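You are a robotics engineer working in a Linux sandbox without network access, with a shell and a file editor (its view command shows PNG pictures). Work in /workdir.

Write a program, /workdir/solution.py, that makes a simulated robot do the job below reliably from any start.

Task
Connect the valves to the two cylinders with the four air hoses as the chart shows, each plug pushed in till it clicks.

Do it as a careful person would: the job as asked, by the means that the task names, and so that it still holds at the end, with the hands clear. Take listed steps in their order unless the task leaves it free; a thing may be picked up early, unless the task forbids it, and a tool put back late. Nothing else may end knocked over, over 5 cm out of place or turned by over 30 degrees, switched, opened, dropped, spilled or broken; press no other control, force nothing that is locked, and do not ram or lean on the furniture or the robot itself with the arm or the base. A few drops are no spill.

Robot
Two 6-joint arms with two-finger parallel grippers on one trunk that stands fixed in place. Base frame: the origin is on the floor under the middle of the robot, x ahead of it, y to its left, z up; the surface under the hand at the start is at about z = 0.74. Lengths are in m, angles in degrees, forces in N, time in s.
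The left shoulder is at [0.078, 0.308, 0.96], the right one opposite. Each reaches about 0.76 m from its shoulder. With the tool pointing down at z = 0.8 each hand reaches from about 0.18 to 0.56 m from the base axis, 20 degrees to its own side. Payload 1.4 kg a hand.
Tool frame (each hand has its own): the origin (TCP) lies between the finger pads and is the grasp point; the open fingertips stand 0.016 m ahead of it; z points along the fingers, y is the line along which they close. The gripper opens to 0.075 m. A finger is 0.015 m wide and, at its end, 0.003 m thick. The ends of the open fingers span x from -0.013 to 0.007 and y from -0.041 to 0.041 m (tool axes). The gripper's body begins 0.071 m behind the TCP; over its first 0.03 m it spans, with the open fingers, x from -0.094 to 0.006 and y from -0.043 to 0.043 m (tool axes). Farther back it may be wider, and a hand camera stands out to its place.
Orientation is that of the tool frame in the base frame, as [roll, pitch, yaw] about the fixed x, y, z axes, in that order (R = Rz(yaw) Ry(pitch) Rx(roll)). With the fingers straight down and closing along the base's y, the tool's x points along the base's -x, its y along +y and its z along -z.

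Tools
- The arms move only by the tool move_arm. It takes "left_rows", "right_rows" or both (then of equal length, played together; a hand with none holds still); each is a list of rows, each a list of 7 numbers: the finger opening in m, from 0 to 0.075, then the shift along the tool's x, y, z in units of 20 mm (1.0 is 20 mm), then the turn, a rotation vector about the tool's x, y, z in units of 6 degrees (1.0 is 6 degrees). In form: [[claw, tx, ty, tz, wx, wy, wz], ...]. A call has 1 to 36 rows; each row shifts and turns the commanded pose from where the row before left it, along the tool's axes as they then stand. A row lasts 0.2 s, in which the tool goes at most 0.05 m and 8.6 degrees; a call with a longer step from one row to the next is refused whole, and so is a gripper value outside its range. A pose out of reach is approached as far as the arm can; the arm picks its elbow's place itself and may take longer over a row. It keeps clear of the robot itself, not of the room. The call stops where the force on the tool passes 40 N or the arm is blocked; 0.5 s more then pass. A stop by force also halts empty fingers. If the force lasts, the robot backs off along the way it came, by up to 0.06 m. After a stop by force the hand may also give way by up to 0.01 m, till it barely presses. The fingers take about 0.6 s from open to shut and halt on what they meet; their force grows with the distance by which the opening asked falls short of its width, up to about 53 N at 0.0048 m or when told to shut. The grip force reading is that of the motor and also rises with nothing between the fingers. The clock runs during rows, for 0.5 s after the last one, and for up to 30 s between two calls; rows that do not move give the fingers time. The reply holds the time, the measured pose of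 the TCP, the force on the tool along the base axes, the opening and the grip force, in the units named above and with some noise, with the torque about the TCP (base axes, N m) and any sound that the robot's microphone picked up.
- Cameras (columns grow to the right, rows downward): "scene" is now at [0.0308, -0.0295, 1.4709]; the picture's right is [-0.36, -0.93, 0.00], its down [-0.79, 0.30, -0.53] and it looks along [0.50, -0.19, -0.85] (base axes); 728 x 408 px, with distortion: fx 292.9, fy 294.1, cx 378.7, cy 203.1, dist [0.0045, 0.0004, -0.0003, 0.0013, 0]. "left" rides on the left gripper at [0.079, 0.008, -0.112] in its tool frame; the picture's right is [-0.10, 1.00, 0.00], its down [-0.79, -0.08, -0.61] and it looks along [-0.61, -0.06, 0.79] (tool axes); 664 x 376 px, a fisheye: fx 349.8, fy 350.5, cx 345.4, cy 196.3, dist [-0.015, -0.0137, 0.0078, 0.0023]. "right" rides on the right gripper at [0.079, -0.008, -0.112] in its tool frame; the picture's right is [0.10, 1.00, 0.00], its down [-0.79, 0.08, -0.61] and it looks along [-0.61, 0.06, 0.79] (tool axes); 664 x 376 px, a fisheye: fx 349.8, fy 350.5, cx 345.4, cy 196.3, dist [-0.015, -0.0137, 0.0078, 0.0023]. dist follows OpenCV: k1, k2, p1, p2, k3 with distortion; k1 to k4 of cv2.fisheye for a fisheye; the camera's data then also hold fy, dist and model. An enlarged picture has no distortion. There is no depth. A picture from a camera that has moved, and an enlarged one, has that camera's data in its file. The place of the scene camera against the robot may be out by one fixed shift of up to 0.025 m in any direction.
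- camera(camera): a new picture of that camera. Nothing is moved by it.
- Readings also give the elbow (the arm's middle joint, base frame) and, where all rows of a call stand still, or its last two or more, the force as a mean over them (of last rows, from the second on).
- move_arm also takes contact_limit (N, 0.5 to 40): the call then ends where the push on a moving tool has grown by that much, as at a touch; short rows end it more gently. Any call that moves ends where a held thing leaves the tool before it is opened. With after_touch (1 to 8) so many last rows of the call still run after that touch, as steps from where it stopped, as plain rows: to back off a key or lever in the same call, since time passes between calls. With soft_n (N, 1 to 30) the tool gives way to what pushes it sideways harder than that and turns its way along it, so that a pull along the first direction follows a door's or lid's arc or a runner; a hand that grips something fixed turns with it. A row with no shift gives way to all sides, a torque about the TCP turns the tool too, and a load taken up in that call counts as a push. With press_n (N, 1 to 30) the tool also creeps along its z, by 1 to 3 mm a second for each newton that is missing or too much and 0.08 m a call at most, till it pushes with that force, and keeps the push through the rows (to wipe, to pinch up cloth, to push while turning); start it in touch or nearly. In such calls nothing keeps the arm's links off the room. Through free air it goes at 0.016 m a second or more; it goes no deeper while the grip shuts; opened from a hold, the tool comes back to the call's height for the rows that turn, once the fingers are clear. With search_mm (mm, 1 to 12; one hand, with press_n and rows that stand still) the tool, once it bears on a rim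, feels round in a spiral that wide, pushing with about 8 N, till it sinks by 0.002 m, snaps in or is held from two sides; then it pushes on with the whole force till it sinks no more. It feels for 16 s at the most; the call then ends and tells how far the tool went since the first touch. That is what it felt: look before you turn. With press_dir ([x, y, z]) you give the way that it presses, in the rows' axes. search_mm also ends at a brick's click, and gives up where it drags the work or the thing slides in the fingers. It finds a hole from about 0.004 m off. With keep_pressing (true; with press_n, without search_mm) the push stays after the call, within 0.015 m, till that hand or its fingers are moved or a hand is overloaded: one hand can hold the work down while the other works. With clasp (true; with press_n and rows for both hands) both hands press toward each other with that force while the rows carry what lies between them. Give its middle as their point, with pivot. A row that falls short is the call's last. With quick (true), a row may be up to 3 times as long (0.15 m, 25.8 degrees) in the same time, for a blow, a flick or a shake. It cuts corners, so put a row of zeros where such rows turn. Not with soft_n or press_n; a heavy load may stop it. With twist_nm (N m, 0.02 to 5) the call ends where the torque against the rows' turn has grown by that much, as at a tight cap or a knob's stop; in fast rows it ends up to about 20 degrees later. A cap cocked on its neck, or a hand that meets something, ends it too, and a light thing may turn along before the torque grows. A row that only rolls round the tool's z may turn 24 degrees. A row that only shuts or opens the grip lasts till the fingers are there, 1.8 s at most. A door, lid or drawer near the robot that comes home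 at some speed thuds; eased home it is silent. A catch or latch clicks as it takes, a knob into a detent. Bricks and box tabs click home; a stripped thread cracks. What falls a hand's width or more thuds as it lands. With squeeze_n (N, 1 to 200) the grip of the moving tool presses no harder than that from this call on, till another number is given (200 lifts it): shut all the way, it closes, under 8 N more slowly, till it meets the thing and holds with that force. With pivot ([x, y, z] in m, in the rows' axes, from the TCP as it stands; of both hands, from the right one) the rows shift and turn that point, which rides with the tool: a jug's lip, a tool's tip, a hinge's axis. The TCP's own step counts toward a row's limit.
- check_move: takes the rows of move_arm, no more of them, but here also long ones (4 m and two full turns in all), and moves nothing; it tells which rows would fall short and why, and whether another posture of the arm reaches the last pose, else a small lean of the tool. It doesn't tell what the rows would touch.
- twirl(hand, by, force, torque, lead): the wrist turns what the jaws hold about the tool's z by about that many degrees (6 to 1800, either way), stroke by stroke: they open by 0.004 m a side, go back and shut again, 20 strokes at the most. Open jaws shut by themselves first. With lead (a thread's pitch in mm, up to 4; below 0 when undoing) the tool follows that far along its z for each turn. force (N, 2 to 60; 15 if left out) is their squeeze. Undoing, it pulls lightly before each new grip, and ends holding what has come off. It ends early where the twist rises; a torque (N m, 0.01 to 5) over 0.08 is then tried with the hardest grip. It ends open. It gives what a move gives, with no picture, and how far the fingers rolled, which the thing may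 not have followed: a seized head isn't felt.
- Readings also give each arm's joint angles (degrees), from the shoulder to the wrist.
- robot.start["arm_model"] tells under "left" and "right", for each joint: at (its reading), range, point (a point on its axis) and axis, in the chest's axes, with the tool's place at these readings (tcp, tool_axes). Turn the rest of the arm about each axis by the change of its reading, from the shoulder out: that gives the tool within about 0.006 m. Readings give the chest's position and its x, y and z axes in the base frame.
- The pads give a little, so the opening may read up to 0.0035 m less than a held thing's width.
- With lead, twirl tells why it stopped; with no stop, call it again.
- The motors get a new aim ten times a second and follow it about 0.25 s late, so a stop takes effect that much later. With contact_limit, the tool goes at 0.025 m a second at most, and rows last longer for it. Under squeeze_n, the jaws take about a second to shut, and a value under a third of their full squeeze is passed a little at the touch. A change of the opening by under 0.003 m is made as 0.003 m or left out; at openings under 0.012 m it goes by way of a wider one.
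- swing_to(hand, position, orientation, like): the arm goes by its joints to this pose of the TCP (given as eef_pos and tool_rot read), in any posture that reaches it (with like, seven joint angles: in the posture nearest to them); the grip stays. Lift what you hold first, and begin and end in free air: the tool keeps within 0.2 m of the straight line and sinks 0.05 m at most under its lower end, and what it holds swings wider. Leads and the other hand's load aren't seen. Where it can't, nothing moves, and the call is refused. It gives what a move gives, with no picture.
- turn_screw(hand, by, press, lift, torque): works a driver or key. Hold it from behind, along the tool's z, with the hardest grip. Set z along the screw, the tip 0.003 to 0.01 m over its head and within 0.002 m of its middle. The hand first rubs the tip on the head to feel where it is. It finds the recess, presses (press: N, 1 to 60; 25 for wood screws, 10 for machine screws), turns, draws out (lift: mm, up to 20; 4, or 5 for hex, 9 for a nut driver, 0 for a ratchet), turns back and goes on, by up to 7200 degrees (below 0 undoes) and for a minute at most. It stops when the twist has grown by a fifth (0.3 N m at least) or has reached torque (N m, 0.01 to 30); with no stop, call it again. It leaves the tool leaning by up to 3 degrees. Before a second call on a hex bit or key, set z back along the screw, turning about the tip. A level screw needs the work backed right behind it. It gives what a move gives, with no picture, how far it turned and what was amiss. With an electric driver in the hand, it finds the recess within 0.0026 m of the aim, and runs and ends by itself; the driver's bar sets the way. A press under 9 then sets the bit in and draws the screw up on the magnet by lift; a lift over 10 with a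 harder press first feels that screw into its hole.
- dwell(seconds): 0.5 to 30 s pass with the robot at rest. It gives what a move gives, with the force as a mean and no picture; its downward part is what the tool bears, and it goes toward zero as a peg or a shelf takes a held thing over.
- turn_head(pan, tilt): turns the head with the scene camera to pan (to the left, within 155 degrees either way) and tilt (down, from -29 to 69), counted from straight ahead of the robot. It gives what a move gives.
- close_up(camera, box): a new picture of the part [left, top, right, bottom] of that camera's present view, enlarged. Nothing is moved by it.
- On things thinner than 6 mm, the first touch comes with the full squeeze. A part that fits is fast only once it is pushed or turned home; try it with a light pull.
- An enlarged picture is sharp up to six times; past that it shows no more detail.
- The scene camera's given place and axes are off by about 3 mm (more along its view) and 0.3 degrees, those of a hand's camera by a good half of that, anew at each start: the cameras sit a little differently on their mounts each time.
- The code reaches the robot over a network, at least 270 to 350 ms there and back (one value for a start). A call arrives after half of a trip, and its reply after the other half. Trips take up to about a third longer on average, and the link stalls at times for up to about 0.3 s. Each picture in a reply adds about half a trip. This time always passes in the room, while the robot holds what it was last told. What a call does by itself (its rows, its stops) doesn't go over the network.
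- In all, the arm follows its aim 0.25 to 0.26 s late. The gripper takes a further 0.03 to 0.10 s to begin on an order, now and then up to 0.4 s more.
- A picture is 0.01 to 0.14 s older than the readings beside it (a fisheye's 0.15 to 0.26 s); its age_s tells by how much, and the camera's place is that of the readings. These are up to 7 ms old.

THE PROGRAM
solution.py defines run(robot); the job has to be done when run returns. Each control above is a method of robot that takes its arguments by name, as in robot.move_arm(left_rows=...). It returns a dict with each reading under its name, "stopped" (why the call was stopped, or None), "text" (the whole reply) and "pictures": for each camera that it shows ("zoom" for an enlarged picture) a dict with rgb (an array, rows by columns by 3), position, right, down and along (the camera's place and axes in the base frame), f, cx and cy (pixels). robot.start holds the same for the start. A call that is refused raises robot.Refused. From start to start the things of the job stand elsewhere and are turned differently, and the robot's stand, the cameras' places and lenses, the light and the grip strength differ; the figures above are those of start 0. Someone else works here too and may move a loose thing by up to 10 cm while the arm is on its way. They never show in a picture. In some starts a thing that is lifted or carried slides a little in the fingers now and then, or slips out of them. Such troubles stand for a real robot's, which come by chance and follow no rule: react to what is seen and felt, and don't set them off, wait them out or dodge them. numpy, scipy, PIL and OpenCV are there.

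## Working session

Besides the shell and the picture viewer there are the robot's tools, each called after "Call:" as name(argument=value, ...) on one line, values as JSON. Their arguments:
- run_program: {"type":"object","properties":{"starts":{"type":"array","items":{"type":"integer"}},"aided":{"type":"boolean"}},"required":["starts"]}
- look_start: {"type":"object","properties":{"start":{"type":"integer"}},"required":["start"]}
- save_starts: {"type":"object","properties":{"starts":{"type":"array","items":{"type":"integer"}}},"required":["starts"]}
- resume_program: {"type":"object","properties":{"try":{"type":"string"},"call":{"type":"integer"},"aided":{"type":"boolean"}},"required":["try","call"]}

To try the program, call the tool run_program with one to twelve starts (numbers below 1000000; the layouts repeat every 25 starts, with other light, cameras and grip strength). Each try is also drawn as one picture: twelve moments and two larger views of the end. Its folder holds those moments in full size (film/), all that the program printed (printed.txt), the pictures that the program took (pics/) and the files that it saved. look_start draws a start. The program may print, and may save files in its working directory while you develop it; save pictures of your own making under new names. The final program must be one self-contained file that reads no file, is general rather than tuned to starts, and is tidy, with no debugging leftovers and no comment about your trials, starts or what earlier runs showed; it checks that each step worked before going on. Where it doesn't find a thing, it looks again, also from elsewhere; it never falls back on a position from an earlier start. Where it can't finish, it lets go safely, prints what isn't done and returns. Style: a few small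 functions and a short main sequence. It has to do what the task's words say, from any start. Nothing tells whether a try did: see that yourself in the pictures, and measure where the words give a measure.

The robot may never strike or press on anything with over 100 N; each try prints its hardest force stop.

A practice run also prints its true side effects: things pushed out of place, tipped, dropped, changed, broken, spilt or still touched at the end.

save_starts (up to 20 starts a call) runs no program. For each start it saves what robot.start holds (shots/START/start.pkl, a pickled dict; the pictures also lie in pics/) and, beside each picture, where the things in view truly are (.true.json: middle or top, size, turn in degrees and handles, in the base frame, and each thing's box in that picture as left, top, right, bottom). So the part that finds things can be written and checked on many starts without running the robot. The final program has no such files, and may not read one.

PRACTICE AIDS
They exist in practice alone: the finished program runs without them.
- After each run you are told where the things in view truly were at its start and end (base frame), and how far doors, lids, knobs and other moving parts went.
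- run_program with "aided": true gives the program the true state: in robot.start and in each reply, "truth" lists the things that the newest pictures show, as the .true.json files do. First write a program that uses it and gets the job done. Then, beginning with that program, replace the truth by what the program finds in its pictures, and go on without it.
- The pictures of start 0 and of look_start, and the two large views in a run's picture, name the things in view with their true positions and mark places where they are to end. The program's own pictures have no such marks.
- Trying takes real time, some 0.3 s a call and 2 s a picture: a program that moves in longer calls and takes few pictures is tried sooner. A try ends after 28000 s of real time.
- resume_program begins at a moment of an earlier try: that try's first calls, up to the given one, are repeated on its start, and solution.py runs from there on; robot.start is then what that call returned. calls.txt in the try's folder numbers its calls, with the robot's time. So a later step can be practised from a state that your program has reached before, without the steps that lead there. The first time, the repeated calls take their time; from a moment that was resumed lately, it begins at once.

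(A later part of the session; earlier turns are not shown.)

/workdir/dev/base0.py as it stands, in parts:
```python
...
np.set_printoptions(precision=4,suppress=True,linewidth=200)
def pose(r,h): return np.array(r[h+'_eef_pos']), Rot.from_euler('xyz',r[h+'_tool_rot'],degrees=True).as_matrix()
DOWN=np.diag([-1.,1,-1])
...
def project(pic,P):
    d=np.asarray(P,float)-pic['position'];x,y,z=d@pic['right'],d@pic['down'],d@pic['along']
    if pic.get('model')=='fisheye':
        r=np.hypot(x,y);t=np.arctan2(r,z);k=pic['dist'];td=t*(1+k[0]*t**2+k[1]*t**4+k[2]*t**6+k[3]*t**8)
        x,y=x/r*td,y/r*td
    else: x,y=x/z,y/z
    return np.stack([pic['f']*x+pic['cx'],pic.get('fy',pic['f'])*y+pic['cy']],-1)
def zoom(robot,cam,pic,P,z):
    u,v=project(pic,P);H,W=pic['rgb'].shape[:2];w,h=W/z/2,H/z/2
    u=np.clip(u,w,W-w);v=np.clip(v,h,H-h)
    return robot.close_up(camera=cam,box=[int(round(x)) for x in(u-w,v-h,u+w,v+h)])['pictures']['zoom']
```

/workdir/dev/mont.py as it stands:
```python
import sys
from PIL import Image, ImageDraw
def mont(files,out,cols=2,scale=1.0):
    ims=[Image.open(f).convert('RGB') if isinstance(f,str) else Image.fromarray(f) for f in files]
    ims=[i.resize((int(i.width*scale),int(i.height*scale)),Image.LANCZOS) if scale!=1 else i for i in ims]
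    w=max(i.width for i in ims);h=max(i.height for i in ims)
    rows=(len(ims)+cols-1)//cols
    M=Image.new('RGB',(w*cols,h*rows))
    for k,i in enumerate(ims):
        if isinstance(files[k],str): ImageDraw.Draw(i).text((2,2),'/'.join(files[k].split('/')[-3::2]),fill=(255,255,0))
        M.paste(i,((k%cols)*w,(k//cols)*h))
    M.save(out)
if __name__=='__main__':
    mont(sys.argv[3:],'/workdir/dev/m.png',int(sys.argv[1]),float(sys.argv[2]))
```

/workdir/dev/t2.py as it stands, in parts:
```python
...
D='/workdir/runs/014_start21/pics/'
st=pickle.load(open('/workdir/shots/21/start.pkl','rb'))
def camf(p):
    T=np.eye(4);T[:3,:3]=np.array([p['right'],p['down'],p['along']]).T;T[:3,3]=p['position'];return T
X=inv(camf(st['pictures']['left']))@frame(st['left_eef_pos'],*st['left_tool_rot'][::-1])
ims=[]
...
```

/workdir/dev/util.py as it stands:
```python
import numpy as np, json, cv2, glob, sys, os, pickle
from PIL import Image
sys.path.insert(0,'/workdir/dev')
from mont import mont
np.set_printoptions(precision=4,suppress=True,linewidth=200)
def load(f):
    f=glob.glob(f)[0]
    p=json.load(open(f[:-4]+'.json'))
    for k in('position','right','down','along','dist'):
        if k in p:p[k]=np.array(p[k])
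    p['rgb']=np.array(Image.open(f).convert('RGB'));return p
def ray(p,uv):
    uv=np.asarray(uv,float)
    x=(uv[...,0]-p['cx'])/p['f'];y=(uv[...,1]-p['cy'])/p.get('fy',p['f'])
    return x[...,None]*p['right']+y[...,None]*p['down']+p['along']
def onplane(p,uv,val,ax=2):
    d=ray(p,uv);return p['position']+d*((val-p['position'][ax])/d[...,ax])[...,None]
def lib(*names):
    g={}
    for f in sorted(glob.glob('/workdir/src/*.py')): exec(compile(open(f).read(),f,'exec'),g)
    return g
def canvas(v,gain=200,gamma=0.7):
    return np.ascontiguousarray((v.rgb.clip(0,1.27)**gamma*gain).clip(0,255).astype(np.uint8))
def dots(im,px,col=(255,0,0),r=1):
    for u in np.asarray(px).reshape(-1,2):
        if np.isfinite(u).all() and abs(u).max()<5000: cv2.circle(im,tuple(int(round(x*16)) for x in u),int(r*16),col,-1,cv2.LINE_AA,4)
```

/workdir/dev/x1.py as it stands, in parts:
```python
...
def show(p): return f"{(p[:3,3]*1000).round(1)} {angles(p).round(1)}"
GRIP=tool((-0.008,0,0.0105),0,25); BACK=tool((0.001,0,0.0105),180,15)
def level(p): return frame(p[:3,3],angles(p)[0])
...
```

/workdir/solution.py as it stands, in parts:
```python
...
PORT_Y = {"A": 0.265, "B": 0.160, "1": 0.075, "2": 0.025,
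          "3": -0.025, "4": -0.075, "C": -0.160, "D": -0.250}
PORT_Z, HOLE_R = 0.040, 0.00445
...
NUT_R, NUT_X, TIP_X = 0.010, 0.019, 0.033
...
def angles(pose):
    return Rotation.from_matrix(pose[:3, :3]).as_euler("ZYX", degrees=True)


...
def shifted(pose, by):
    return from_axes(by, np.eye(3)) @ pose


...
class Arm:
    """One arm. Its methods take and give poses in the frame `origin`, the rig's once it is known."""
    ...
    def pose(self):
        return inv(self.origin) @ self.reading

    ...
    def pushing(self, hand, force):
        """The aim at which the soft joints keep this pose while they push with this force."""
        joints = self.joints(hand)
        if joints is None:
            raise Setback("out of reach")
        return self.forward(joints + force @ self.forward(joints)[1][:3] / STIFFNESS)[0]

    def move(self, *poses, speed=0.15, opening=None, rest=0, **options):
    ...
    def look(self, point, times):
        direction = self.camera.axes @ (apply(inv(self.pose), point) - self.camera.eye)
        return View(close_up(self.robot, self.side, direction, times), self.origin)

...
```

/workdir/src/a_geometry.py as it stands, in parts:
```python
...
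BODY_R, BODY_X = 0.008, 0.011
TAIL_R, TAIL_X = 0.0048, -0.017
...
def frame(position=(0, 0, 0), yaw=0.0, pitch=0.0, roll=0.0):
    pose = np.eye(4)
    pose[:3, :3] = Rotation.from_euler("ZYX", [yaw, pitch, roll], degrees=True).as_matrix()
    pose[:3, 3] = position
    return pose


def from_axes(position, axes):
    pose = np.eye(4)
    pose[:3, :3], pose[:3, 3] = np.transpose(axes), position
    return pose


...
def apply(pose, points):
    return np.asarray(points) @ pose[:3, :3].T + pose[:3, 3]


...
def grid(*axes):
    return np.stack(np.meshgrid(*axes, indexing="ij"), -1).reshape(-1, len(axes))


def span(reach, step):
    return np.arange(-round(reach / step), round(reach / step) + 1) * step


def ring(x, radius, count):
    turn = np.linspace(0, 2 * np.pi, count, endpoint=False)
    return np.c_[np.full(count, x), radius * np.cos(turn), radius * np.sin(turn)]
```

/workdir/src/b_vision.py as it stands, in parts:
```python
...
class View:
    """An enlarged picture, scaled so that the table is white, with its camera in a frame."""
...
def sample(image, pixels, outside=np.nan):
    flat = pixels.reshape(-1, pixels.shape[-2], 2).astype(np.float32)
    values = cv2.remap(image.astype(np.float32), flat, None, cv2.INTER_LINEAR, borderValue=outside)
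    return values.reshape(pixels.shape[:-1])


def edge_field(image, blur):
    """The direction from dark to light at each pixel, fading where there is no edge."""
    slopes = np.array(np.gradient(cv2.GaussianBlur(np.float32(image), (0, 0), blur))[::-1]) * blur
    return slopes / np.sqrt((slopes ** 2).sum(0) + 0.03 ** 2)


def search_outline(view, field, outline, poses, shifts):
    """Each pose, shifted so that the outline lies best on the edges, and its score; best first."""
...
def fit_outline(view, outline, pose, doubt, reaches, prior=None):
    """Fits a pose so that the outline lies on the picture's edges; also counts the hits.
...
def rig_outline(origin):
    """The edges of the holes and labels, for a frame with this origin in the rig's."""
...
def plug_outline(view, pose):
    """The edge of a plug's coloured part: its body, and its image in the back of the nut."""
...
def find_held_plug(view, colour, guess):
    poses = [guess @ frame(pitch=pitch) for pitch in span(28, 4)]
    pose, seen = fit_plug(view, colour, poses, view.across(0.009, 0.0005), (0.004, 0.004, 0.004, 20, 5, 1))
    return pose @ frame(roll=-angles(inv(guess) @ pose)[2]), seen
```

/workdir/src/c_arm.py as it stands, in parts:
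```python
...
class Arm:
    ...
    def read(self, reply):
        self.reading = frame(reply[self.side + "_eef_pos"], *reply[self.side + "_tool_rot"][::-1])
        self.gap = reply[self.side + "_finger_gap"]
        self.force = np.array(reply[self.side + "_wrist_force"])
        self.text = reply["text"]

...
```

Call:
run_program(starts=[21], aided=true)

```text
start 21: the program crashed; ended at 22 s after 14 calls; force stops 0; side effects: blue hose a is still touched; picture: runs/016_start21/film.png
truly, at the start (base frame, m): blue air hose middle [0.555, 0.345, 0.744]; blue hose plug middle [0.395, 0.258, 0.749], turned 142.0 degrees; blue hose plug middle [0.737, 0.329, 0.749], turned -118.0 degrees; black air hose middle [0.604, -0.348, 0.744]; black hose plug middle [0.433, -0.286, 0.749], turned 47.0 degrees; black hose plug middle [0.782, -0.306, 0.749], turned -53.0 degrees; yellow air hose middle [0.549, 0.432, 0.744]; yellow hose plug middle [0.382, 0.359, 0.749], turned 137.0 degrees; yellow hose plug middle [0.728, 0.4, 0.749], turned -123.0 degrees; red air hose middle [0.508, -0.408, 0.744]; red hose plug middle [0.358, -0.305, 0.749], turned 32.0 degrees; red hose plug middle [0.69, -0.412, 0.749], turned -68.0 degrees
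truly, at the end (base frame, m): blue air hose middle [0.422, 0.213, 0.76]; blue hose plug middle [0.314, 0.068, 0.796], turned 167.0 degrees; blue hose plug middle [0.59, 0.286, 0.749], turned -88.0 degrees; black air hose middle [0.604, -0.348, 0.744]; black hose plug middle [0.433, -0.286, 0.749], turned 47.0 degrees; black hose plug middle [0.782, -0.306, 0.749], turned -53.0 degrees; yellow air hose middle [0.549, 0.432, 0.744]; yellow hose plug middle [0.382, 0.359, 0.749], turned 137.0 degrees; yellow hose plug middle [0.728, 0.4, 0.749], turned -123.0 degrees; red air hose middle [0.508, -0.408, 0.744]; red hose plug middle [0.358, -0.305, 0.749], turned 32.0 degrees; red hose plug middle [0.69, -0.412, 0.749], turned -68.0 degrees; hose chart middle [0.753, -0.029, 0.873], turned -107.0 degrees
[-82.3 310.7  -1.5] [-132.1   -1.1    0. ] 0.9353074803589391
[-79.1 310.8  -0.7] [-131.6   -1.6    0. ] 0.8626112072818477
F [-3.3  0.   8.5] [ 2.3 -1.1 14.2] [ -0.3  14.7 179.6]
gap 0.0146 [-2.2  0.8  7.8]
gap 0.0146 [ 0.5  0.4 -0.7]
Traceback (most recent call last):
  File "solution.py", line 472, in run
    arm.travel(tool((-0.17,0.10,0.022),80,15),0.06)
    ~~~~~~~~~~^^^^^^^^^^^^^^^^^^^^^^^^^^^^^^^^^^^^^
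  File "solution.py", line 442, in travel
    self.move(start, middle, end, goal, **options)
    ~~~~~~~~~^^^^^^^^^^^^^^^^^^^^^^^^^^^^^^^^^^^^^
  File "solution.py", line 421, in move
    raise Setback(f"the {self.side} arm stopped: {reply['stopped'] or 'out of reach'}")
<run_path>.Setback: the left arm stopped: out of reach
```

```bash
cd /workdir/dev; cat > t5.py <<'EOF'
from util import *
from base0 import project
globals().update(lib())
for h in('left','right'):
  R=[]
  for s in range(25):
    st=pickle.load(open(f'/workdir/shots/{s}/start.pkl','rb'));p=st['pictures'][h]
    T=frame(st[h+'_eef_pos'],*st[h+'_tool_rot'][::-1]);v=View(p,T);row=list(v.eye*1000)
    for k in('position','right','down','along'):p[k]=np.array(p[k])
    for y in(-.039,.039):
        u=project(p,apply(T,[0.004,y,0.016]))
        G=grid(span(14,.25),span(10,.25))[:,::-1]
        g=sample(v.grey,(u+G)[None])[0];m=g<(np.percentile(g,3)+np.percentile(g,50))/2
        top=G[m][:,1].min();sel=G[m&(G[:,1]<top+1.5)]
        row+=[sel[:,0].mean()/2.3,top/2.3]
    R.append(row)
  R=np.array(R);print(R.round(1)[[0,1,2,3,4,5,6,7,8,21]],np.median(R,0).round(1),R.std(0).round(1))
EOF
python3 t5.py
```

```text
[[  77.8    9.2 -112.2    0.9   -2.6   -1.6   -6.1]
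 [  78.8    6.5 -112.6   -3.6   -2.4   -1.7   -2.5]
 [  78.6    9.1 -112.4   -0.6   -2.     2.5   -6.1]
 [  80.3    6.9 -112.2   -3.5   -2.2   -1.9   -3.7]
 [  78.2    8.9 -112.5    0.6   -1.     1.8   -1.1]
 [  80.4    8.8 -112.3   -0.8   -2.7    0.9   -3.5]
 [  77.7    7.3 -112.5    0.2    1.1   -0.9   -6.1]
 [  77.4    7.7 -112.3    0.2    0.9    1.     0.9]
 [  79.     6.3 -112.3   -2.4    0.    -2.6   -0.3]
 [  78.6    8.7 -112.6   -0.1   -1.3   -4.1   -6.1]] [  78.8    8.5 -112.4   -0.8   -1.4   -0.4   -2.9] [1.  1.2 0.2 1.6 1.2 2.3 2.3]
[[  79.4   -8.5 -112.    -1.8   -3.6   -0.7   -3.3]
 [  79.2   -7.2 -112.1    0.    -2.9    0.8   -2.7]
 [  79.2   -8.5 -111.7   -1.5   -4.7    1.2   -3.9]
 [  78.1   -7.  -111.9    1.4   -1.8    1.    -2. ]
 [  79.    -8.7 -111.9   -3.1   -0.1   -1.    -0.1]
 [  78.    -7.9 -111.7   -0.6   -1.4    2.6   -1.1]
 [  79.6   -8.1 -111.9   -3.7   -3.2   -2.5   -2.8]
 [  79.7   -7.9 -111.8   -0.8   -2.     0.6   -1.6]
 [  79.1   -7.1 -112.1   -0.4   -2.1    0.5   -1.7]
 [  79.    -8.4 -112.    -2.4   -2.     2.2   -1.5]] [  79.    -8.  -111.9   -1.    -2.4    0.7   -2. ] [0.6 0.7 0.2 1.6 1.8 1.4 1.4]
```

```bash
cd /workdir && sed -i 's/tool((-0.17,0.10,0.022),80,15)/tool((-0.17,0.12,0.022),70,15)/; s/GRIP=tool((-0.008,0,0.0105),0,25); BACK=tool((0.001,0,0.0105),180,15)/GRIP=tool((-0.008,0,0.012),0,25); BACK=tool((0.001,0,0.012),180,15)/' dev/x1.py && cat src/*.py dev/x1.py > solution.py
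```

```text
(no output)
```

Call:
run_program(starts=[21], aided=true)

```text
start 21: the program ran to its end; ended at 72 s after 53 calls; force stops 0; side effects: blue hose a is still touched; picture: runs/017_start21/film.png
truly, at the start (base frame, m): blue air hose middle [0.555, 0.345, 0.744]; blue hose plug middle [0.395, 0.258, 0.749], turned 142.0 degrees; blue hose plug middle [0.737, 0.329, 0.749], turned -118.0 degrees; black air hose middle [0.604, -0.348, 0.744]; black hose plug middle [0.433, -0.286, 0.749], turned 47.0 degrees; black hose plug middle [0.782, -0.306, 0.749], turned -53.0 degrees; yellow air hose middle [0.549, 0.432, 0.744]; yellow hose plug middle [0.382, 0.359, 0.749], turned 137.0 degrees; yellow hose plug middle [0.728, 0.4, 0.749], turned -123.0 degrees; red air hose middle [0.508, -0.408, 0.744]; red hose plug middle [0.358, -0.305, 0.749], turned 32.0 degrees; red hose plug middle [0.69, -0.412, 0.749], turned -68.0 degrees
truly, at the end (base frame, m): blue air hose middle [0.359, 0.138, 0.759]; blue hose plug middle [0.446, 0.035, 0.786], turned -91.0 degrees; blue hose plug middle [0.453, 0.257, 0.749], turned -75.0 degrees; black air hose middle [0.604, -0.348, 0.744]; black hose plug middle [0.433, -0.286, 0.749], turned 47.0 degrees; black hose plug middle [0.782, -0.306, 0.749], turned -53.0 degrees; yellow air hose middle [0.549, 0.432, 0.744]; yellow hose plug middle [0.382, 0.359, 0.749], turned 137.0 degrees; yellow hose plug middle [0.728, 0.4, 0.749], turned -123.0 degrees; red air hose middle [0.508, -0.408, 0.744]; red hose plug middle [0.358, -0.305, 0.749], turned 32.0 degrees; red hose plug middle [0.69, -0.412, 0.749], turned -68.0 degrees; hose chart middle [0.753, -0.029, 0.873], turned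 -107.0 degrees
[-82.2 310.7  -2. ] [-132.1   -0.9    0. ] 0.9211944224990057
[-79.5 310.   -0.7] [-131.6   -1.7    0. ] 0.8563440118845719
F [-3.4 -0.1  7.5] [ 2.4 -0.6 13.9] [ -0.3  14.7 179.7]
gap 0.0144 [-1.5  1.1  5.4]
gap 0.0144 [ 1.4 -0.2 -0.5]
[-168.1  111.    -0.9] [-109.9   -5.7    0. ] 0.8422372828621061
[-166.3  110.9    0.3] [-108.8   -4.1    0. ] 0.7471711721049528
F [-0.8 -0.5  3.5] [-7.6  0.7 13. ] [-180.    25.1 -180. ]
gap 0.0144 [-2.   0.4  2.6]
gap 0.0144 [-0.2  0.3 -0.7]
port [ 2.6 82.6 29.7] [-3.3  2.9  3.7] 639.4842836556413
held [-0.7  0.9  0.5] [-0.3 -3.4  0. ] 0.6751579953380746
tip in port [-38.3  -5.3  37.1] [ 3.5 -6.  -4. ]
 settled [-14.9  -0.1   0.1] [ 0.1 -0.1 -0.2]
port [ 5.1 83.2 32.1] [-3.2  3.   3.1] 505.9476368916196
held [-2.1  1.4  0.6] [-0.  -3.7 -0. ] 0.7173128166964473
tip in port [-18.6  -0.3  -2.1] [ 0.4 -0.6  0.4]
 settled [-7.1  0.7 -1.7] [-0.   0.2  0. ]
port [ 4.6 83.6 33.4] [-3.3  3.2  2.9] 462.76058507572384
held [-2.1  1.2  0.9] [-0. -4. -0.] 0.7084366165955319
tip in port [-6.4  0.1 -2.4] [ 0.  -0.2  0.2]
 settled [-6.3  0.1 -0.3] [ 0.   0.3 -0.1]
port [ 4.5 83.4 33.6] [-3.3  3.2  2.9] 465.6362622103704
held [-2.3  0.9  1.2] [ 0.1 -3.8 -0. ] 0.7148192987214922
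tip in port [-6.2  0.1 -0.4] [ 0.2  0.5 -0. ]
 settled [-5.8 -0.7  1.5] [-0.4 -0.1  0.1]
port [ 4.7 82.4 34.2] [-3.3  3.2  2.9] 456.57167454384546
tip in port [-6.   0.3  0.8] [-0.3 -0.1  0.1]
{'aim': [[-0.9455356017611541, 0.06837303590090758, 0.3182570561100969, 0.44073237175769964], [0.08043053066485112, 0.996449544234737, 0.024884443561292664, 0.043073529985466874], [-0.3154256735574047, 0.049126711227986765, -0.947677798993297, 0.7905422586852852], [0.0, 0.0, 0.0, 1.0]], 'seen': [[0.9967626266215912, 0.06086347967736072, 0.05253477907054359, 0.004701292511250691], [-0.05804871464129401, 0.9968771239001456, -0.05353827204035902, 0.08238054023333366], [-0.055629244996862545, 0.0503153722647201, 0.9971829072015538, 0.03418955571303686], [0.0, 0.0, 0.0, 1.0]], 'held': [[-0.9323393832647278, 0.0016233905800196724, -0.3615807503401873, -0.0006191458296786259], [0.001602459038291682, 0.9999986520718389, 0.0003577422753183685, 0.000935643441795489], [0.36158084371075155, -0.00024588112911692796, -0.9323407279551246, 0.012224279642294014], [0.0, 0.0, 0.0, 1.0]]}
```

```bash
cd /workdir && python3 dev/mont.py 4 0.7 $(ls runs/017_start21/pics/*zoom.png | sed -n '2p;4,8p;12,13p'); tail -5 runs/017_start21/calls.txt | cut -c1-250
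```

```text
49 68.3 s move_arm
50 69.4 s move_arm
51 70.4 s move_arm
52 71.4 s move_arm
53 71.7 s close_up
```

View /workdir/dev/m.png

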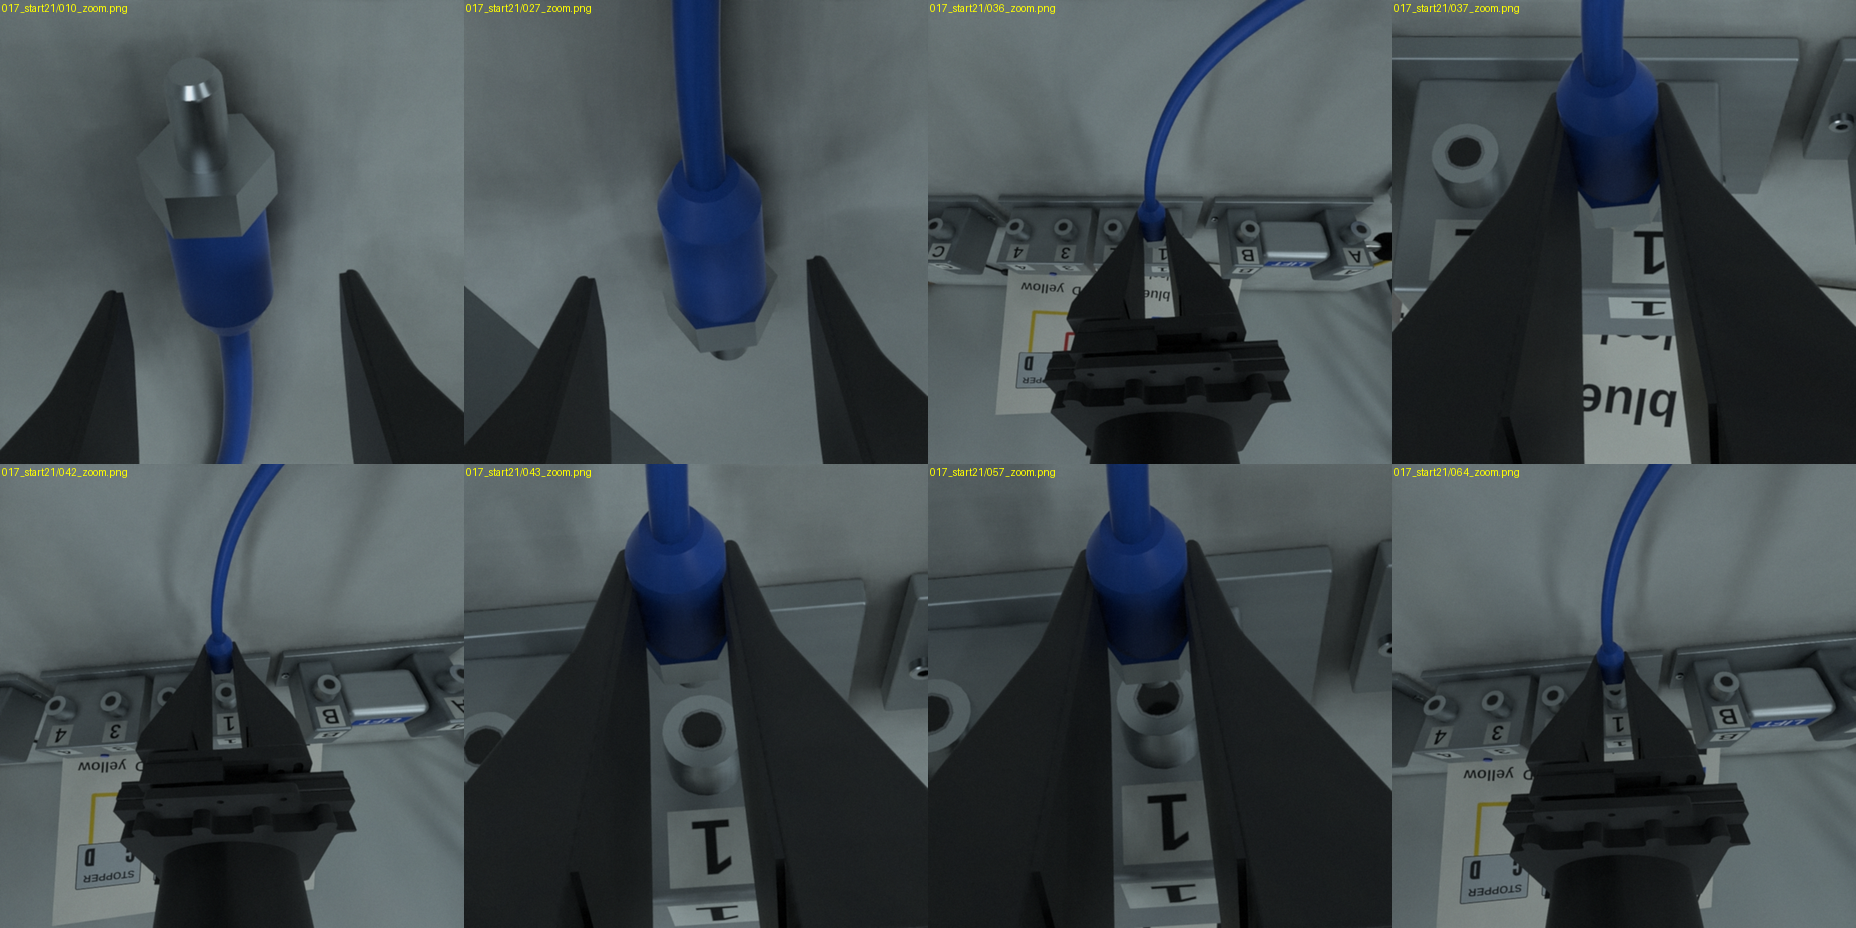

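```bash
cd /workdir && (echo "S=$(tail -1 runs/017_start21/printed.txt)"; cat <<'EOF'
np.set_printoptions(precision=4,suppress=True,linewidth=200)
def show(p): return f"{(p[:3,3]*1000).round(1)} {angles(p).round(1)}"
def setup(robot):
    arm=Arm(robot,'left');arm.origin=frame((0.478,-0.04,0.74));arm.aim=np.array(S['aim']);arm.opening=0
    return arm,np.array(S['seen']),np.array(S['held'])
tip=frame((TIP_X,0,0));port=frame((0,PORT_Y['1'],PORT_Z))
def extra(arm): return [l for l in arm.text.split('\n') if not l.startswith(('left_','right_','chest','head','t:'))]
EOF
) > dev/x2h.py; cat > dev/x2.py <<'EOF'
def run(robot):
    arm,seen,held=setup(robot)
    base=inv(arm.origin)@arm.aim
    for d,F in [(0.004,0),(0.008,0),(0.012,0),(0.016,0),(0.018,1),(0.018,2),(0.018,4),(0.018,6),(0.018,8),(0.018,10),(0.018,12),(0.018,14),(0.018,16),(0.018,18)]:
        try: arm.move(arm.pushing(shifted(base,(d,0,0)),np.array([F,0,0])),speed=0.04,rest=2)
        except Setback as e: print(e,extra(arm));break
        print(d,F,show(inv(seen)@arm.pose@held@tip),arm.force,arm.gap,extra(arm))
        if F in(2,10,16): arm.look(apply(arm.pose@held,(0.03,0,0.005)),3.6)
    print([t for t in robot.camera(camera='left')['truth'] if t['name']=='blue hose plug'])
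EOF
cat src/*.py dev/x2h.py dev/x2.py > solution.py
```

```text
(no output)
```

Call:
resume_program(try="017_start21", call=53, aided=true)

```text
start 21: the program crashed; ended at 72 s after 0 calls; force stops 0; side effects: blue hose a is still touched; picture: runs/018_start21/film.png
truly, at the start (base frame, m): blue air hose middle [0.555, 0.345, 0.744]; blue hose plug middle [0.395, 0.258, 0.749], turned 142.0 degrees; blue hose plug middle [0.737, 0.329, 0.749], turned -118.0 degrees; black air hose middle [0.604, -0.348, 0.744]; black hose plug middle [0.433, -0.286, 0.749], turned 47.0 degrees; black hose plug middle [0.782, -0.306, 0.749], turned -53.0 degrees; yellow air hose middle [0.549, 0.432, 0.744]; yellow hose plug middle [0.382, 0.359, 0.749], turned 137.0 degrees; yellow hose plug middle [0.728, 0.4, 0.749], turned -123.0 degrees; red air hose middle [0.508, -0.408, 0.744]; red hose plug middle [0.358, -0.305, 0.749], turned 32.0 degrees; red hose plug middle [0.69, -0.412, 0.749], turned -68.0 degrees
truly, at the end (base frame, m): blue air hose middle [0.359, 0.138, 0.759]; blue hose plug middle [0.446, 0.035, 0.786], turned -91.0 degrees; blue hose plug middle [0.453, 0.257, 0.749], turned -75.0 degrees; black air hose middle [0.604, -0.348, 0.744]; black hose plug middle [0.433, -0.286, 0.749], turned 47.0 degrees; black hose plug middle [0.782, -0.306, 0.749], turned -53.0 degrees; yellow air hose middle [0.549, 0.432, 0.744]; yellow hose plug middle [0.382, 0.359, 0.749], turned 137.0 degrees; yellow hose plug middle [0.728, 0.4, 0.749], turned -123.0 degrees; red air hose middle [0.508, -0.408, 0.744]; red hose plug middle [0.358, -0.305, 0.749], turned 32.0 degrees; red hose plug middle [0.69, -0.412, 0.749], turned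 -68.0 degrees; hose chart middle [0.753, -0.029, 0.873], turned -107.0 degrees
Traceback (most recent call last):
  File "solution.py", line 458, in run
    arm,seen,held=setup(robot)
                  ~~~~~^^^^^^^
  File "solution.py", line 453, in setup
    arm=Arm(robot,'left');arm.origin=frame((0.478,-0.04,0.74));arm.aim=np.array(S['aim']);arm.opening=0
  File "solution.py", line 357, in __init__
    self.camera = View(robot.start["pictures"][side], self.reading)
                       ~~~~~~~~~~~~~~~~~~~~~~~^^^^^^
KeyError: 'left'
```

```bash
cd /workdir && sed -i "s/^def setup(robot):/def setup(robot):\n    robot.start['pictures'].update(robot.camera(camera='left')['pictures'])/" dev/x2h.py && cat src/*.py dev/x2h.py dev/x2.py > solution.py
```

```text
(no output)
```

Call:
resume_program(try="017_start21", call=53, aided=true)

```text
start 21: the program ran to its end; ended at 95 s after 17 calls; force stops 0; side effects: blue hose a is still touched; picture: runs/019_start21/film.png
truly, at the start (base frame, m): blue air hose middle [0.555, 0.345, 0.744]; blue hose plug middle [0.395, 0.258, 0.749], turned 142.0 degrees; blue hose plug middle [0.737, 0.329, 0.749], turned -118.0 degrees; black air hose middle [0.604, -0.348, 0.744]; black hose plug middle [0.433, -0.286, 0.749], turned 47.0 degrees; black hose plug middle [0.782, -0.306, 0.749], turned -53.0 degrees; yellow air hose middle [0.549, 0.432, 0.744]; yellow hose plug middle [0.382, 0.359, 0.749], turned 137.0 degrees; yellow hose plug middle [0.728, 0.4, 0.749], turned -123.0 degrees; red air hose middle [0.508, -0.408, 0.744]; red hose plug middle [0.358, -0.305, 0.749], turned 32.0 degrees; red hose plug middle [0.69, -0.412, 0.749], turned -68.0 degrees
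truly, at the end (base frame, m): blue air hose middle [0.362, 0.141, 0.76]; blue hose plug middle [0.455, 0.035, 0.784], turned -91.0 degrees; blue hose plug middle [0.444, 0.275, 0.749], turned -66.0 degrees; black air hose middle [0.604, -0.348, 0.744]; black hose plug middle [0.433, -0.286, 0.749], turned 47.0 degrees; black hose plug middle [0.782, -0.306, 0.749], turned -53.0 degrees; yellow air hose middle [0.549, 0.432, 0.744]; yellow hose plug middle [0.382, 0.359, 0.749], turned 137.0 degrees; yellow hose plug middle [0.728, 0.4, 0.749], turned -123.0 degrees; red air hose middle [0.508, -0.408, 0.744]; red hose plug middle [0.358, -0.305, 0.749], turned 32.0 degrees; red hose plug middle [0.69, -0.412, 0.749], turned -68.0 degrees; hose chart middle [0.753, -0.029, 0.873], turned -107.0 degrees
0.004 0 [-1.3 -0.1  4.9] [-0.3 -0.4 -0. ] [-0.2  0.9 -1.1] 0.0144 ["left joints allow a turn about the tool's z of: [150.0, -90.0]"]
0.008 0 [2.7 0.5 5.3] [-0.2 -0.3  0.1] [-0.7  0.6 -0.1] 0.0144 ["left joints allow a turn about the tool's z of: [150.0, -90.0]"]
0.012 0 [2.9 0.8 2.9] [-0.5  0.1  0.3] [-2.3  0.8 -0.4] 0.0144 ["left joints allow a turn about the tool's z of: [150.0, -90.0]"]
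0.016 0 [3.6 0.9 2.2] [-0.7  1.   0.4] [-1.3  0.1  0.2] 0.0144 ["left joints allow a turn about the tool's z of: [150.0, -90.0]"]
0.018 1 [6.4 1.7 0.7] [-0.7  0.9  0.4] [-1.5 -0.5  0.7] 0.0144 ["left joints allow a turn about the tool's z of: [150.0, -90.0]"]
0.018 2 [7.1 2.  0.6] [-0.6  0.8  0.2] [-2.7 -0.8  1.1] 0.0144 ["left joints allow a turn about the tool's z of: [150.0, -90.0]"]
0.018 4 [8.3 2.2 0.8] [-0.4  0.9  0.1] [-3.4 -0.9  1.1] 0.0144 ["left joints allow a turn about the tool's z of: [150.0, -90.0]"]
0.018 6 [9.5 1.8 1.1] [-0.3  0.5 -0. ] [-7.  -0.5  0. ] 0.0144 ["left joints allow a turn about the tool's z of: [150.0, -90.0]"]
0.018 8 [10.4  2.2  1.3] [-0.4  0.5 -0. ] [-8.9 -0.1 -2. ] 0.0144 ["left joints allow a turn about the tool's z of: [150.0, -90.0]"]
0.018 10 [14.   2.4  1.1] [-0.1 -0.1 -0.2] [-10.   -0.1  -0.7] 0.0144 ["left joints allow a turn about the tool's z of: [150.0, -90.0]"]
0.018 12 [14.5  1.9  1.6] [-0.2 -0.2 -0.3] [-10.9  -0.8  -0.7] 0.0144 ["left joints allow a turn about the tool's z of: [150.0, -90.0]"]
0.018 14 [15.3  2.2  1.6] [-0.  -0.2 -0.4] [-14.2  -0.2  -1.5] 0.0144 ["left joints allow a turn about the tool's z of: [150.0, -90.0]"]
the left arm stopped: stopped in row 4 (left hand): the arm was blocked; the commanded pose is now the measured one ["left joints allow a turn about the tool's z of: [150.0, -90.0]", 'stops so far: 1', 'stopped in row 4 (left hand): the arm was blocked; the commanded pose is now the measured one']
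[{'name': 'blue hose plug', 'centre': [0.455, 0.035, 0.784], 'size': [0.02, 0.017, 0.05], 'yaw': -91.0, 'tilt': 85, 'foot_top_z': [0.773, 0.795]}, {'name': 'blue hose plug', 'centre': [0.445, 0.273, 0.749], 'size': [0.02, 0.017, 0.05], 'yaw': -67.0, 'tilt': 90, 'foot_top_z': [0.739, 0.76]}]
```

```bash
cd /workdir && python3 dev/mont.py 3 1 $(ls runs/019_start21/pics/*zoom.png | tail -2) $(ls runs/019_start21/pics/*left.png | tail -1)
```

```text
(no output)
```

View /workdir/dev/m.png

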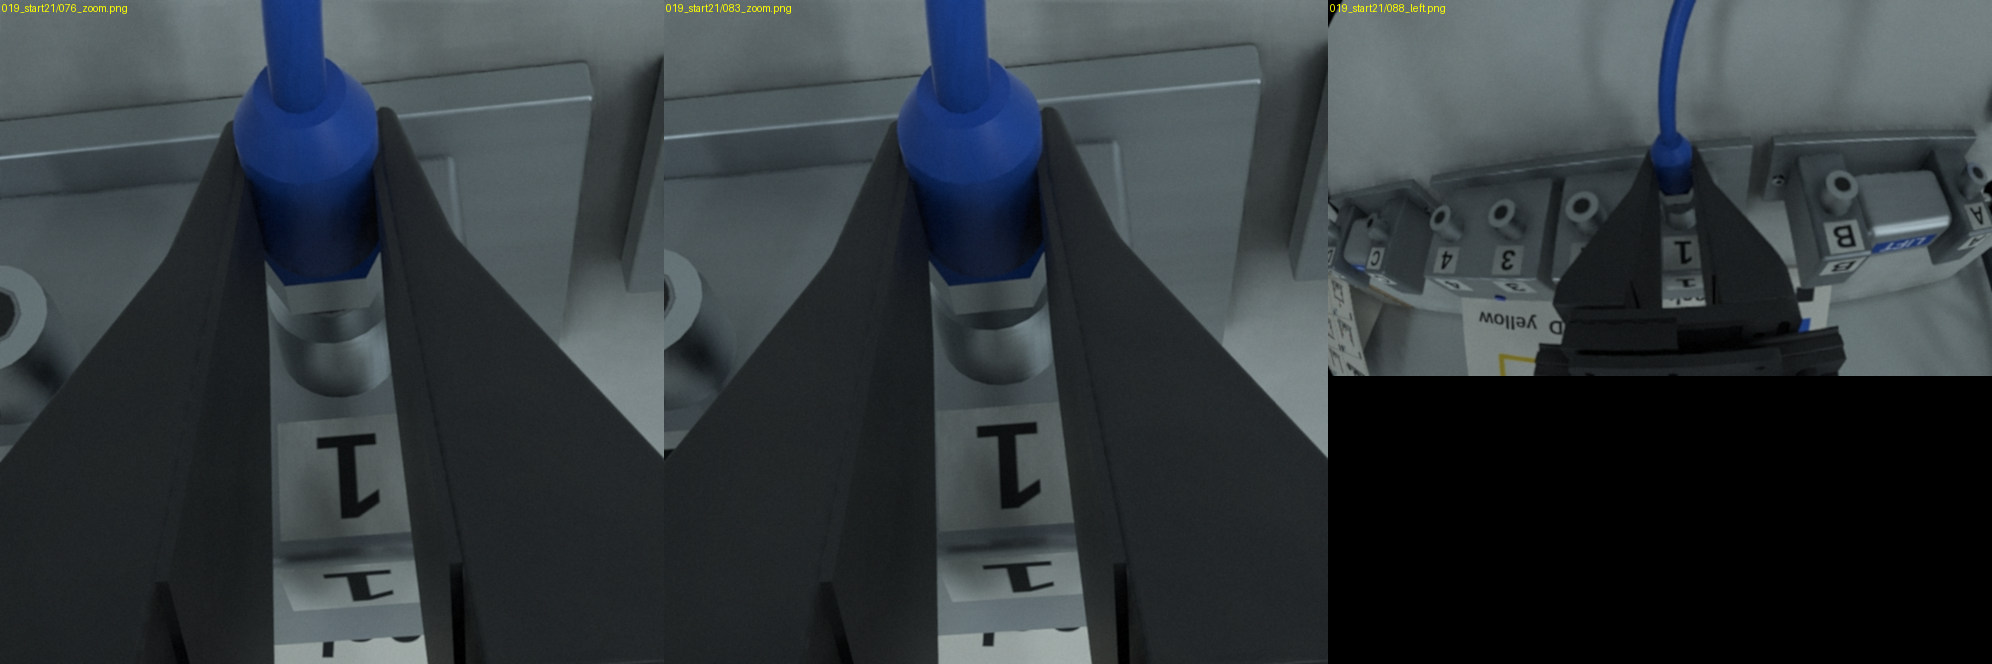

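```bash
cd /workdir/dev; cat > t6.py <<'EOF'
from util import *
globals().update(lib())
exec(open('x2h.py').read())
O=frame((0.478,-0.04,0.74));seen=np.array(S['seen']);held=np.array(S['held'])
st=pickle.load(open('/workdir/shots/21/start.pkl','rb'))
def camf(p): return from_axes(p['position'],[p['right'],p['down'],p['along']])
X=inv(camf(st['pictures']['left']))@frame(st['left_eef_pos'],*st['left_tool_rot'][::-1])
ims=[]
for f in sys.argv[1:]:
    pic=load(f);v=View(pic,O);T=inv(O)@camf(pic)@X
    p,s=find_held_plug(v,'blue',T@held)
    ol=rig_outline(port[:3,3])
    q=search_outline(v,edge_field(v.grey,5),ol,[seen],grid(span(0.012,0.0005),span(0.005,0.0005),[0]))[0][0]
    q,h=fit_outline(v,ol,q,(0.003,0.003,0.003,.5,.5,.5),(0.002,0.001,0.0005))
    print(show(inv(T)@p),s,show(q),h,'tip',show(inv(q)@p@tip))
    im=canvas(v);dots(im,v.project(apply(q,ol(v,q)[0])));dots(im,v.project(apply(p,plug_outline(v,p)[0])))
    dots(im,v.project(apply(p,np.vstack([ring(TIP_X-.0012,0.004,20),ring(-BODY_X,BODY_R,24),ring(TAIL_X,TAIL_R,16)]))),(0,255,0),1)
    dots(im,v.project(apply(q,ring(0,.009,30))),(255,255,0))
    ims.append(im)
mont(ims,'m.png',3)
EOF
python3 t6.py ../runs/017_start21/pics/057_zoom.png ../runs/019_start21/pics/0{76,83}_zoom.png
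```

```text
[-0.7  0.8 12.1] [ 179.6  -21.5 -179.9] 0.7120001947075494 [ 4.2 83.4 33.8] [-3.2  3.6  3.1] 96.39231547715193 tip [-6.1  0.2 -0.7] [ 0.3  0.3 -0.2]
[-1.   0.7 12.5] [ 179.8  -21.5 -179.9] 0.7040456351169287 [ 9.3 82.9 33.3] [-3.5  3.2  3.2] 47.22676856302048 tip [3.1 1.4 0.9] [-0.2  1.1 -0.1]
[-1.1  0.7 12.5] [ 179.9  -21.5 -180. ] 0.699842390311689 [ 9.2 84.1 35. ] [-3.2  3.2  2.8] 55.52736693201425 tip [ 9.9  0.4 -0.2] [-0.2  0.1 -0.1]
```

View /workdir/dev/m.png

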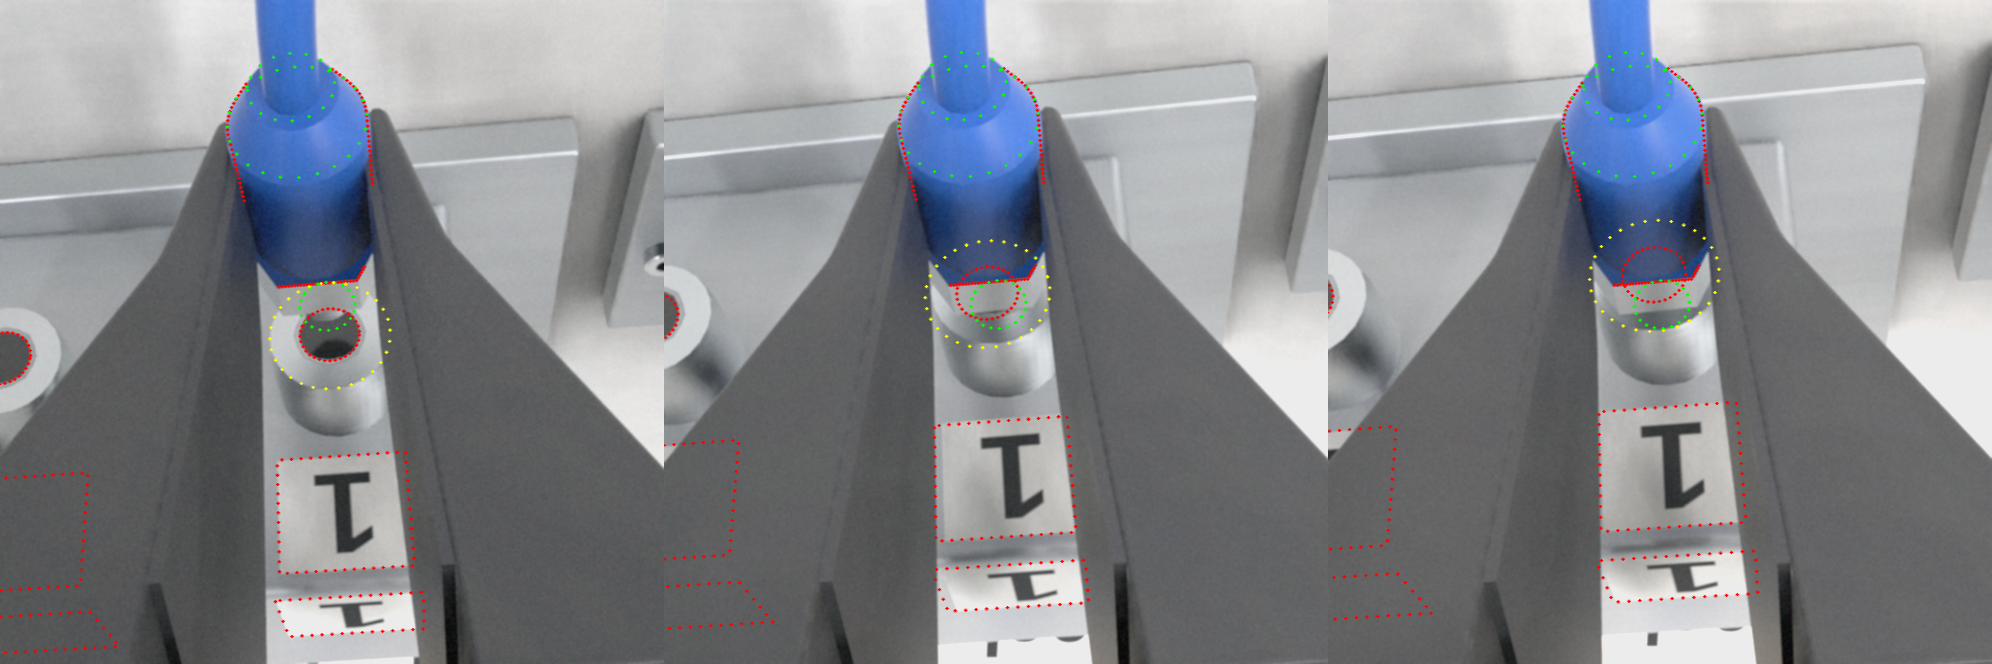

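```bash
cd /workdir && cat > dev/x2.py <<'EOF'
def run(robot):
    arm,seen,held=setup(robot)
    base=shifted(inv(arm.origin)@arm.aim,(0.018,0,-0.002))
    def rep(k):
        print(k,show(inv(seen)@arm.pose@held@tip),arm.force,arm.gap,extra(arm)[1:])
        print('   ',[(t['centre'],t['tilt']) for t in robot.camera(camera='left')['truth'] if t['name']=='blue hose plug'][0])
    arm.move(base,speed=0.02);rep(0)
    F=lambda f: arm.pushing(base,np.array([f,0,0]))
    arm.move(F(6),speed=0.05);rep(6)
    arm.move(F(12),speed=0.05);rep(12)
    goal=F(20);goal[0,3]=F(12)[0,3]
    try: arm.move(goal,speed=0.008,rest=4,press_n=22,press_dir=(F(16)[0,:3]).tolist(),keep_pressing=True)
    except Setback as e: print(e)
    print(arm.text);rep(20)
EOF
cat src/*.py dev/x2h.py dev/x2.py > solution.py
```

```text
(no output)
```

Call:
resume_program(try="017_start21", call=53, aided=true)

```text
start 21: the program ran to its end; ended at 87 s after 9 calls; force stops 0; side effects: blue hose a is still touched; picture: runs/020_start21/film.png
truly, at the start (base frame, m): blue air hose middle [0.555, 0.345, 0.744]; blue hose plug middle [0.395, 0.258, 0.749], turned 142.0 degrees; blue hose plug middle [0.737, 0.329, 0.749], turned -118.0 degrees; black air hose middle [0.604, -0.348, 0.744]; black hose plug middle [0.433, -0.286, 0.749], turned 47.0 degrees; black hose plug middle [0.782, -0.306, 0.749], turned -53.0 degrees; yellow air hose middle [0.549, 0.432, 0.744]; yellow hose plug middle [0.382, 0.359, 0.749], turned 137.0 degrees; yellow hose plug middle [0.728, 0.4, 0.749], turned -123.0 degrees; red air hose middle [0.508, -0.408, 0.744]; red hose plug middle [0.358, -0.305, 0.749], turned 32.0 degrees; red hose plug middle [0.69, -0.412, 0.749], turned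 -68.0 degrees
truly, at the end (base frame, m): blue air hose middle [0.366, 0.137, 0.761]; blue hose plug middle [0.461, 0.035, 0.784], turned -91.0 degrees; blue hose plug middle [0.45, 0.263, 0.75], turned -71.0 degrees; black air hose middle [0.604, -0.348, 0.744]; black hose plug middle [0.433, -0.286, 0.749], turned 47.0 degrees; black hose plug middle [0.782, -0.306, 0.749], turned -53.0 degrees; yellow air hose middle [0.549, 0.432, 0.744]; yellow hose plug middle [0.382, 0.359, 0.749], turned 137.0 degrees; yellow hose plug middle [0.728, 0.4, 0.749], turned -123.0 degrees; red air hose middle [0.508, -0.408, 0.744]; red hose plug middle [0.358, -0.305, 0.749], turned 32.0 degrees; red hose plug middle [0.69, -0.412, 0.749], turned -68.0 degrees; hose chart middle [0.753, -0.029, 0.873], turned -107.0 degrees
0 [5.5 1.9 0.5] [-0.4  1.   0.6] [-1.6  1.6 -0.9] 0.0144 []
    ([0.455, 0.035, 0.784], 86)
6 [10.   1.8  1. ] [-0.4  0.4  0.4] [-7.8  1.   0.4] 0.0144 []
    ([0.458, 0.035, 0.784], 86)
12 [14.5  2.3  1.1] [-0.1 -0.4 -0. ] [-13.3   1.7   0.4] 0.0144 []
    ([0.461, 0.035, 0.783], 87)
the left arm stopped: stopped in row 29 (left hand): the arm was blocked; the commanded pose is now the measured one
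t: 86.4
left_eef_pos: [0.4572, 0.0448, 0.7905]
left_tool_rot: [177.0, 13.7, 174.9]
left_wrist_force: [-2.3, 0.5, -1.3]
left_mean force: [-26.79, 2.0, 2.47]
left_torque: [-0.05, -0.19, 0.02]
left_finger_gap: 0.0144
left_grip_force: 55.8
left_joint angles: [33.5, 52.3, 0.0, 71.6, 45.5, 99.1, 27.8]
left_elbow: [0.2508, 0.1741, 1.1219]
right_eef_pos: [0.2002, -0.5596, 0.9997]
right_tool_rot: [-179.6, -0.2, 179.9]
right_wrist_force: [0.3, 0.6, 0.1]
right_mean force: [-0.05, 0.47, -0.2]
right_torque: [0.0, 0.0, 0.0]
right_finger_gap: 0.0342
right_grip_force: 0.1
right_joint angles: [-54.5, 10.0, 0.0, 89.2, 80.5, 90.4, -54.4]
right_elbow: [0.098, -0.3539, 1.2202]
left joints allow a turn about the tool's z of: [150.0, -90.0]
chest position: [0.0002, 0.0, 0.96]
chest axes: [[1.0, 0.0, 0.0], [0.0, 1.0, 0.0], [0.0, 0.0, 1.0]]
head pan, tilt: [-0.1, 55.1]
stops so far: 1
stopped in row 29 (left hand): the arm was blocked; the commanded pose is now the measured one
20 [10.6  2.1  0.8] [-0.8  4.2  0.1] [-2.3  0.5 -1.3] 0.0144 ['stops so far: 1', 'stopped in row 29 (left hand): the arm was blocked; the commanded pose is now the measured one']
    ([0.461, 0.035, 0.784], 84)
```

```bash
cd /workdir && cat > dev/x2.py <<'EOF'
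def run(robot):
    arm,seen,held=setup(robot)
    base=shifted(inv(arm.origin)@arm.aim,(0.020,0,-0.003))
    base=base@held@tip@frame(pitch=-4.5)@inv(held@tip)
    def rep(k):
        print(k,show(inv(seen)@arm.pose@held@tip),arm.force,arm.gap,extra(arm)[1:])
        print('   ',[(t['centre'],t['tilt']) for t in robot.camera(camera='left')['truth'] if t['name']=='blue hose plug'][0])
    arm.move(shifted(base,(-0.02,0,0)),base,speed=0.02);rep(0)
    F=lambda f: arm.pushing(base,np.array([f,0,0]))
    for f in(3,6,9,12,14): arm.move(F(f),speed=0.05);rep(f)
    goal=F(20);goal[0,3]=F(14)[0,3]
    try: arm.move(goal,speed=0.012,rest=4,press_n=20,press_dir=(F(16)[0,:3]).tolist(),keep_pressing=True)
    except Setback as e: print(e)
    print(arm.text[:250]);rep(20)
    arm.look(apply(arm.pose@held,(0.03,0,0.005)),3.6)
EOF
cat src/*.py dev/x2h.py dev/x2.py > solution.py
```

```text
(no output)
```

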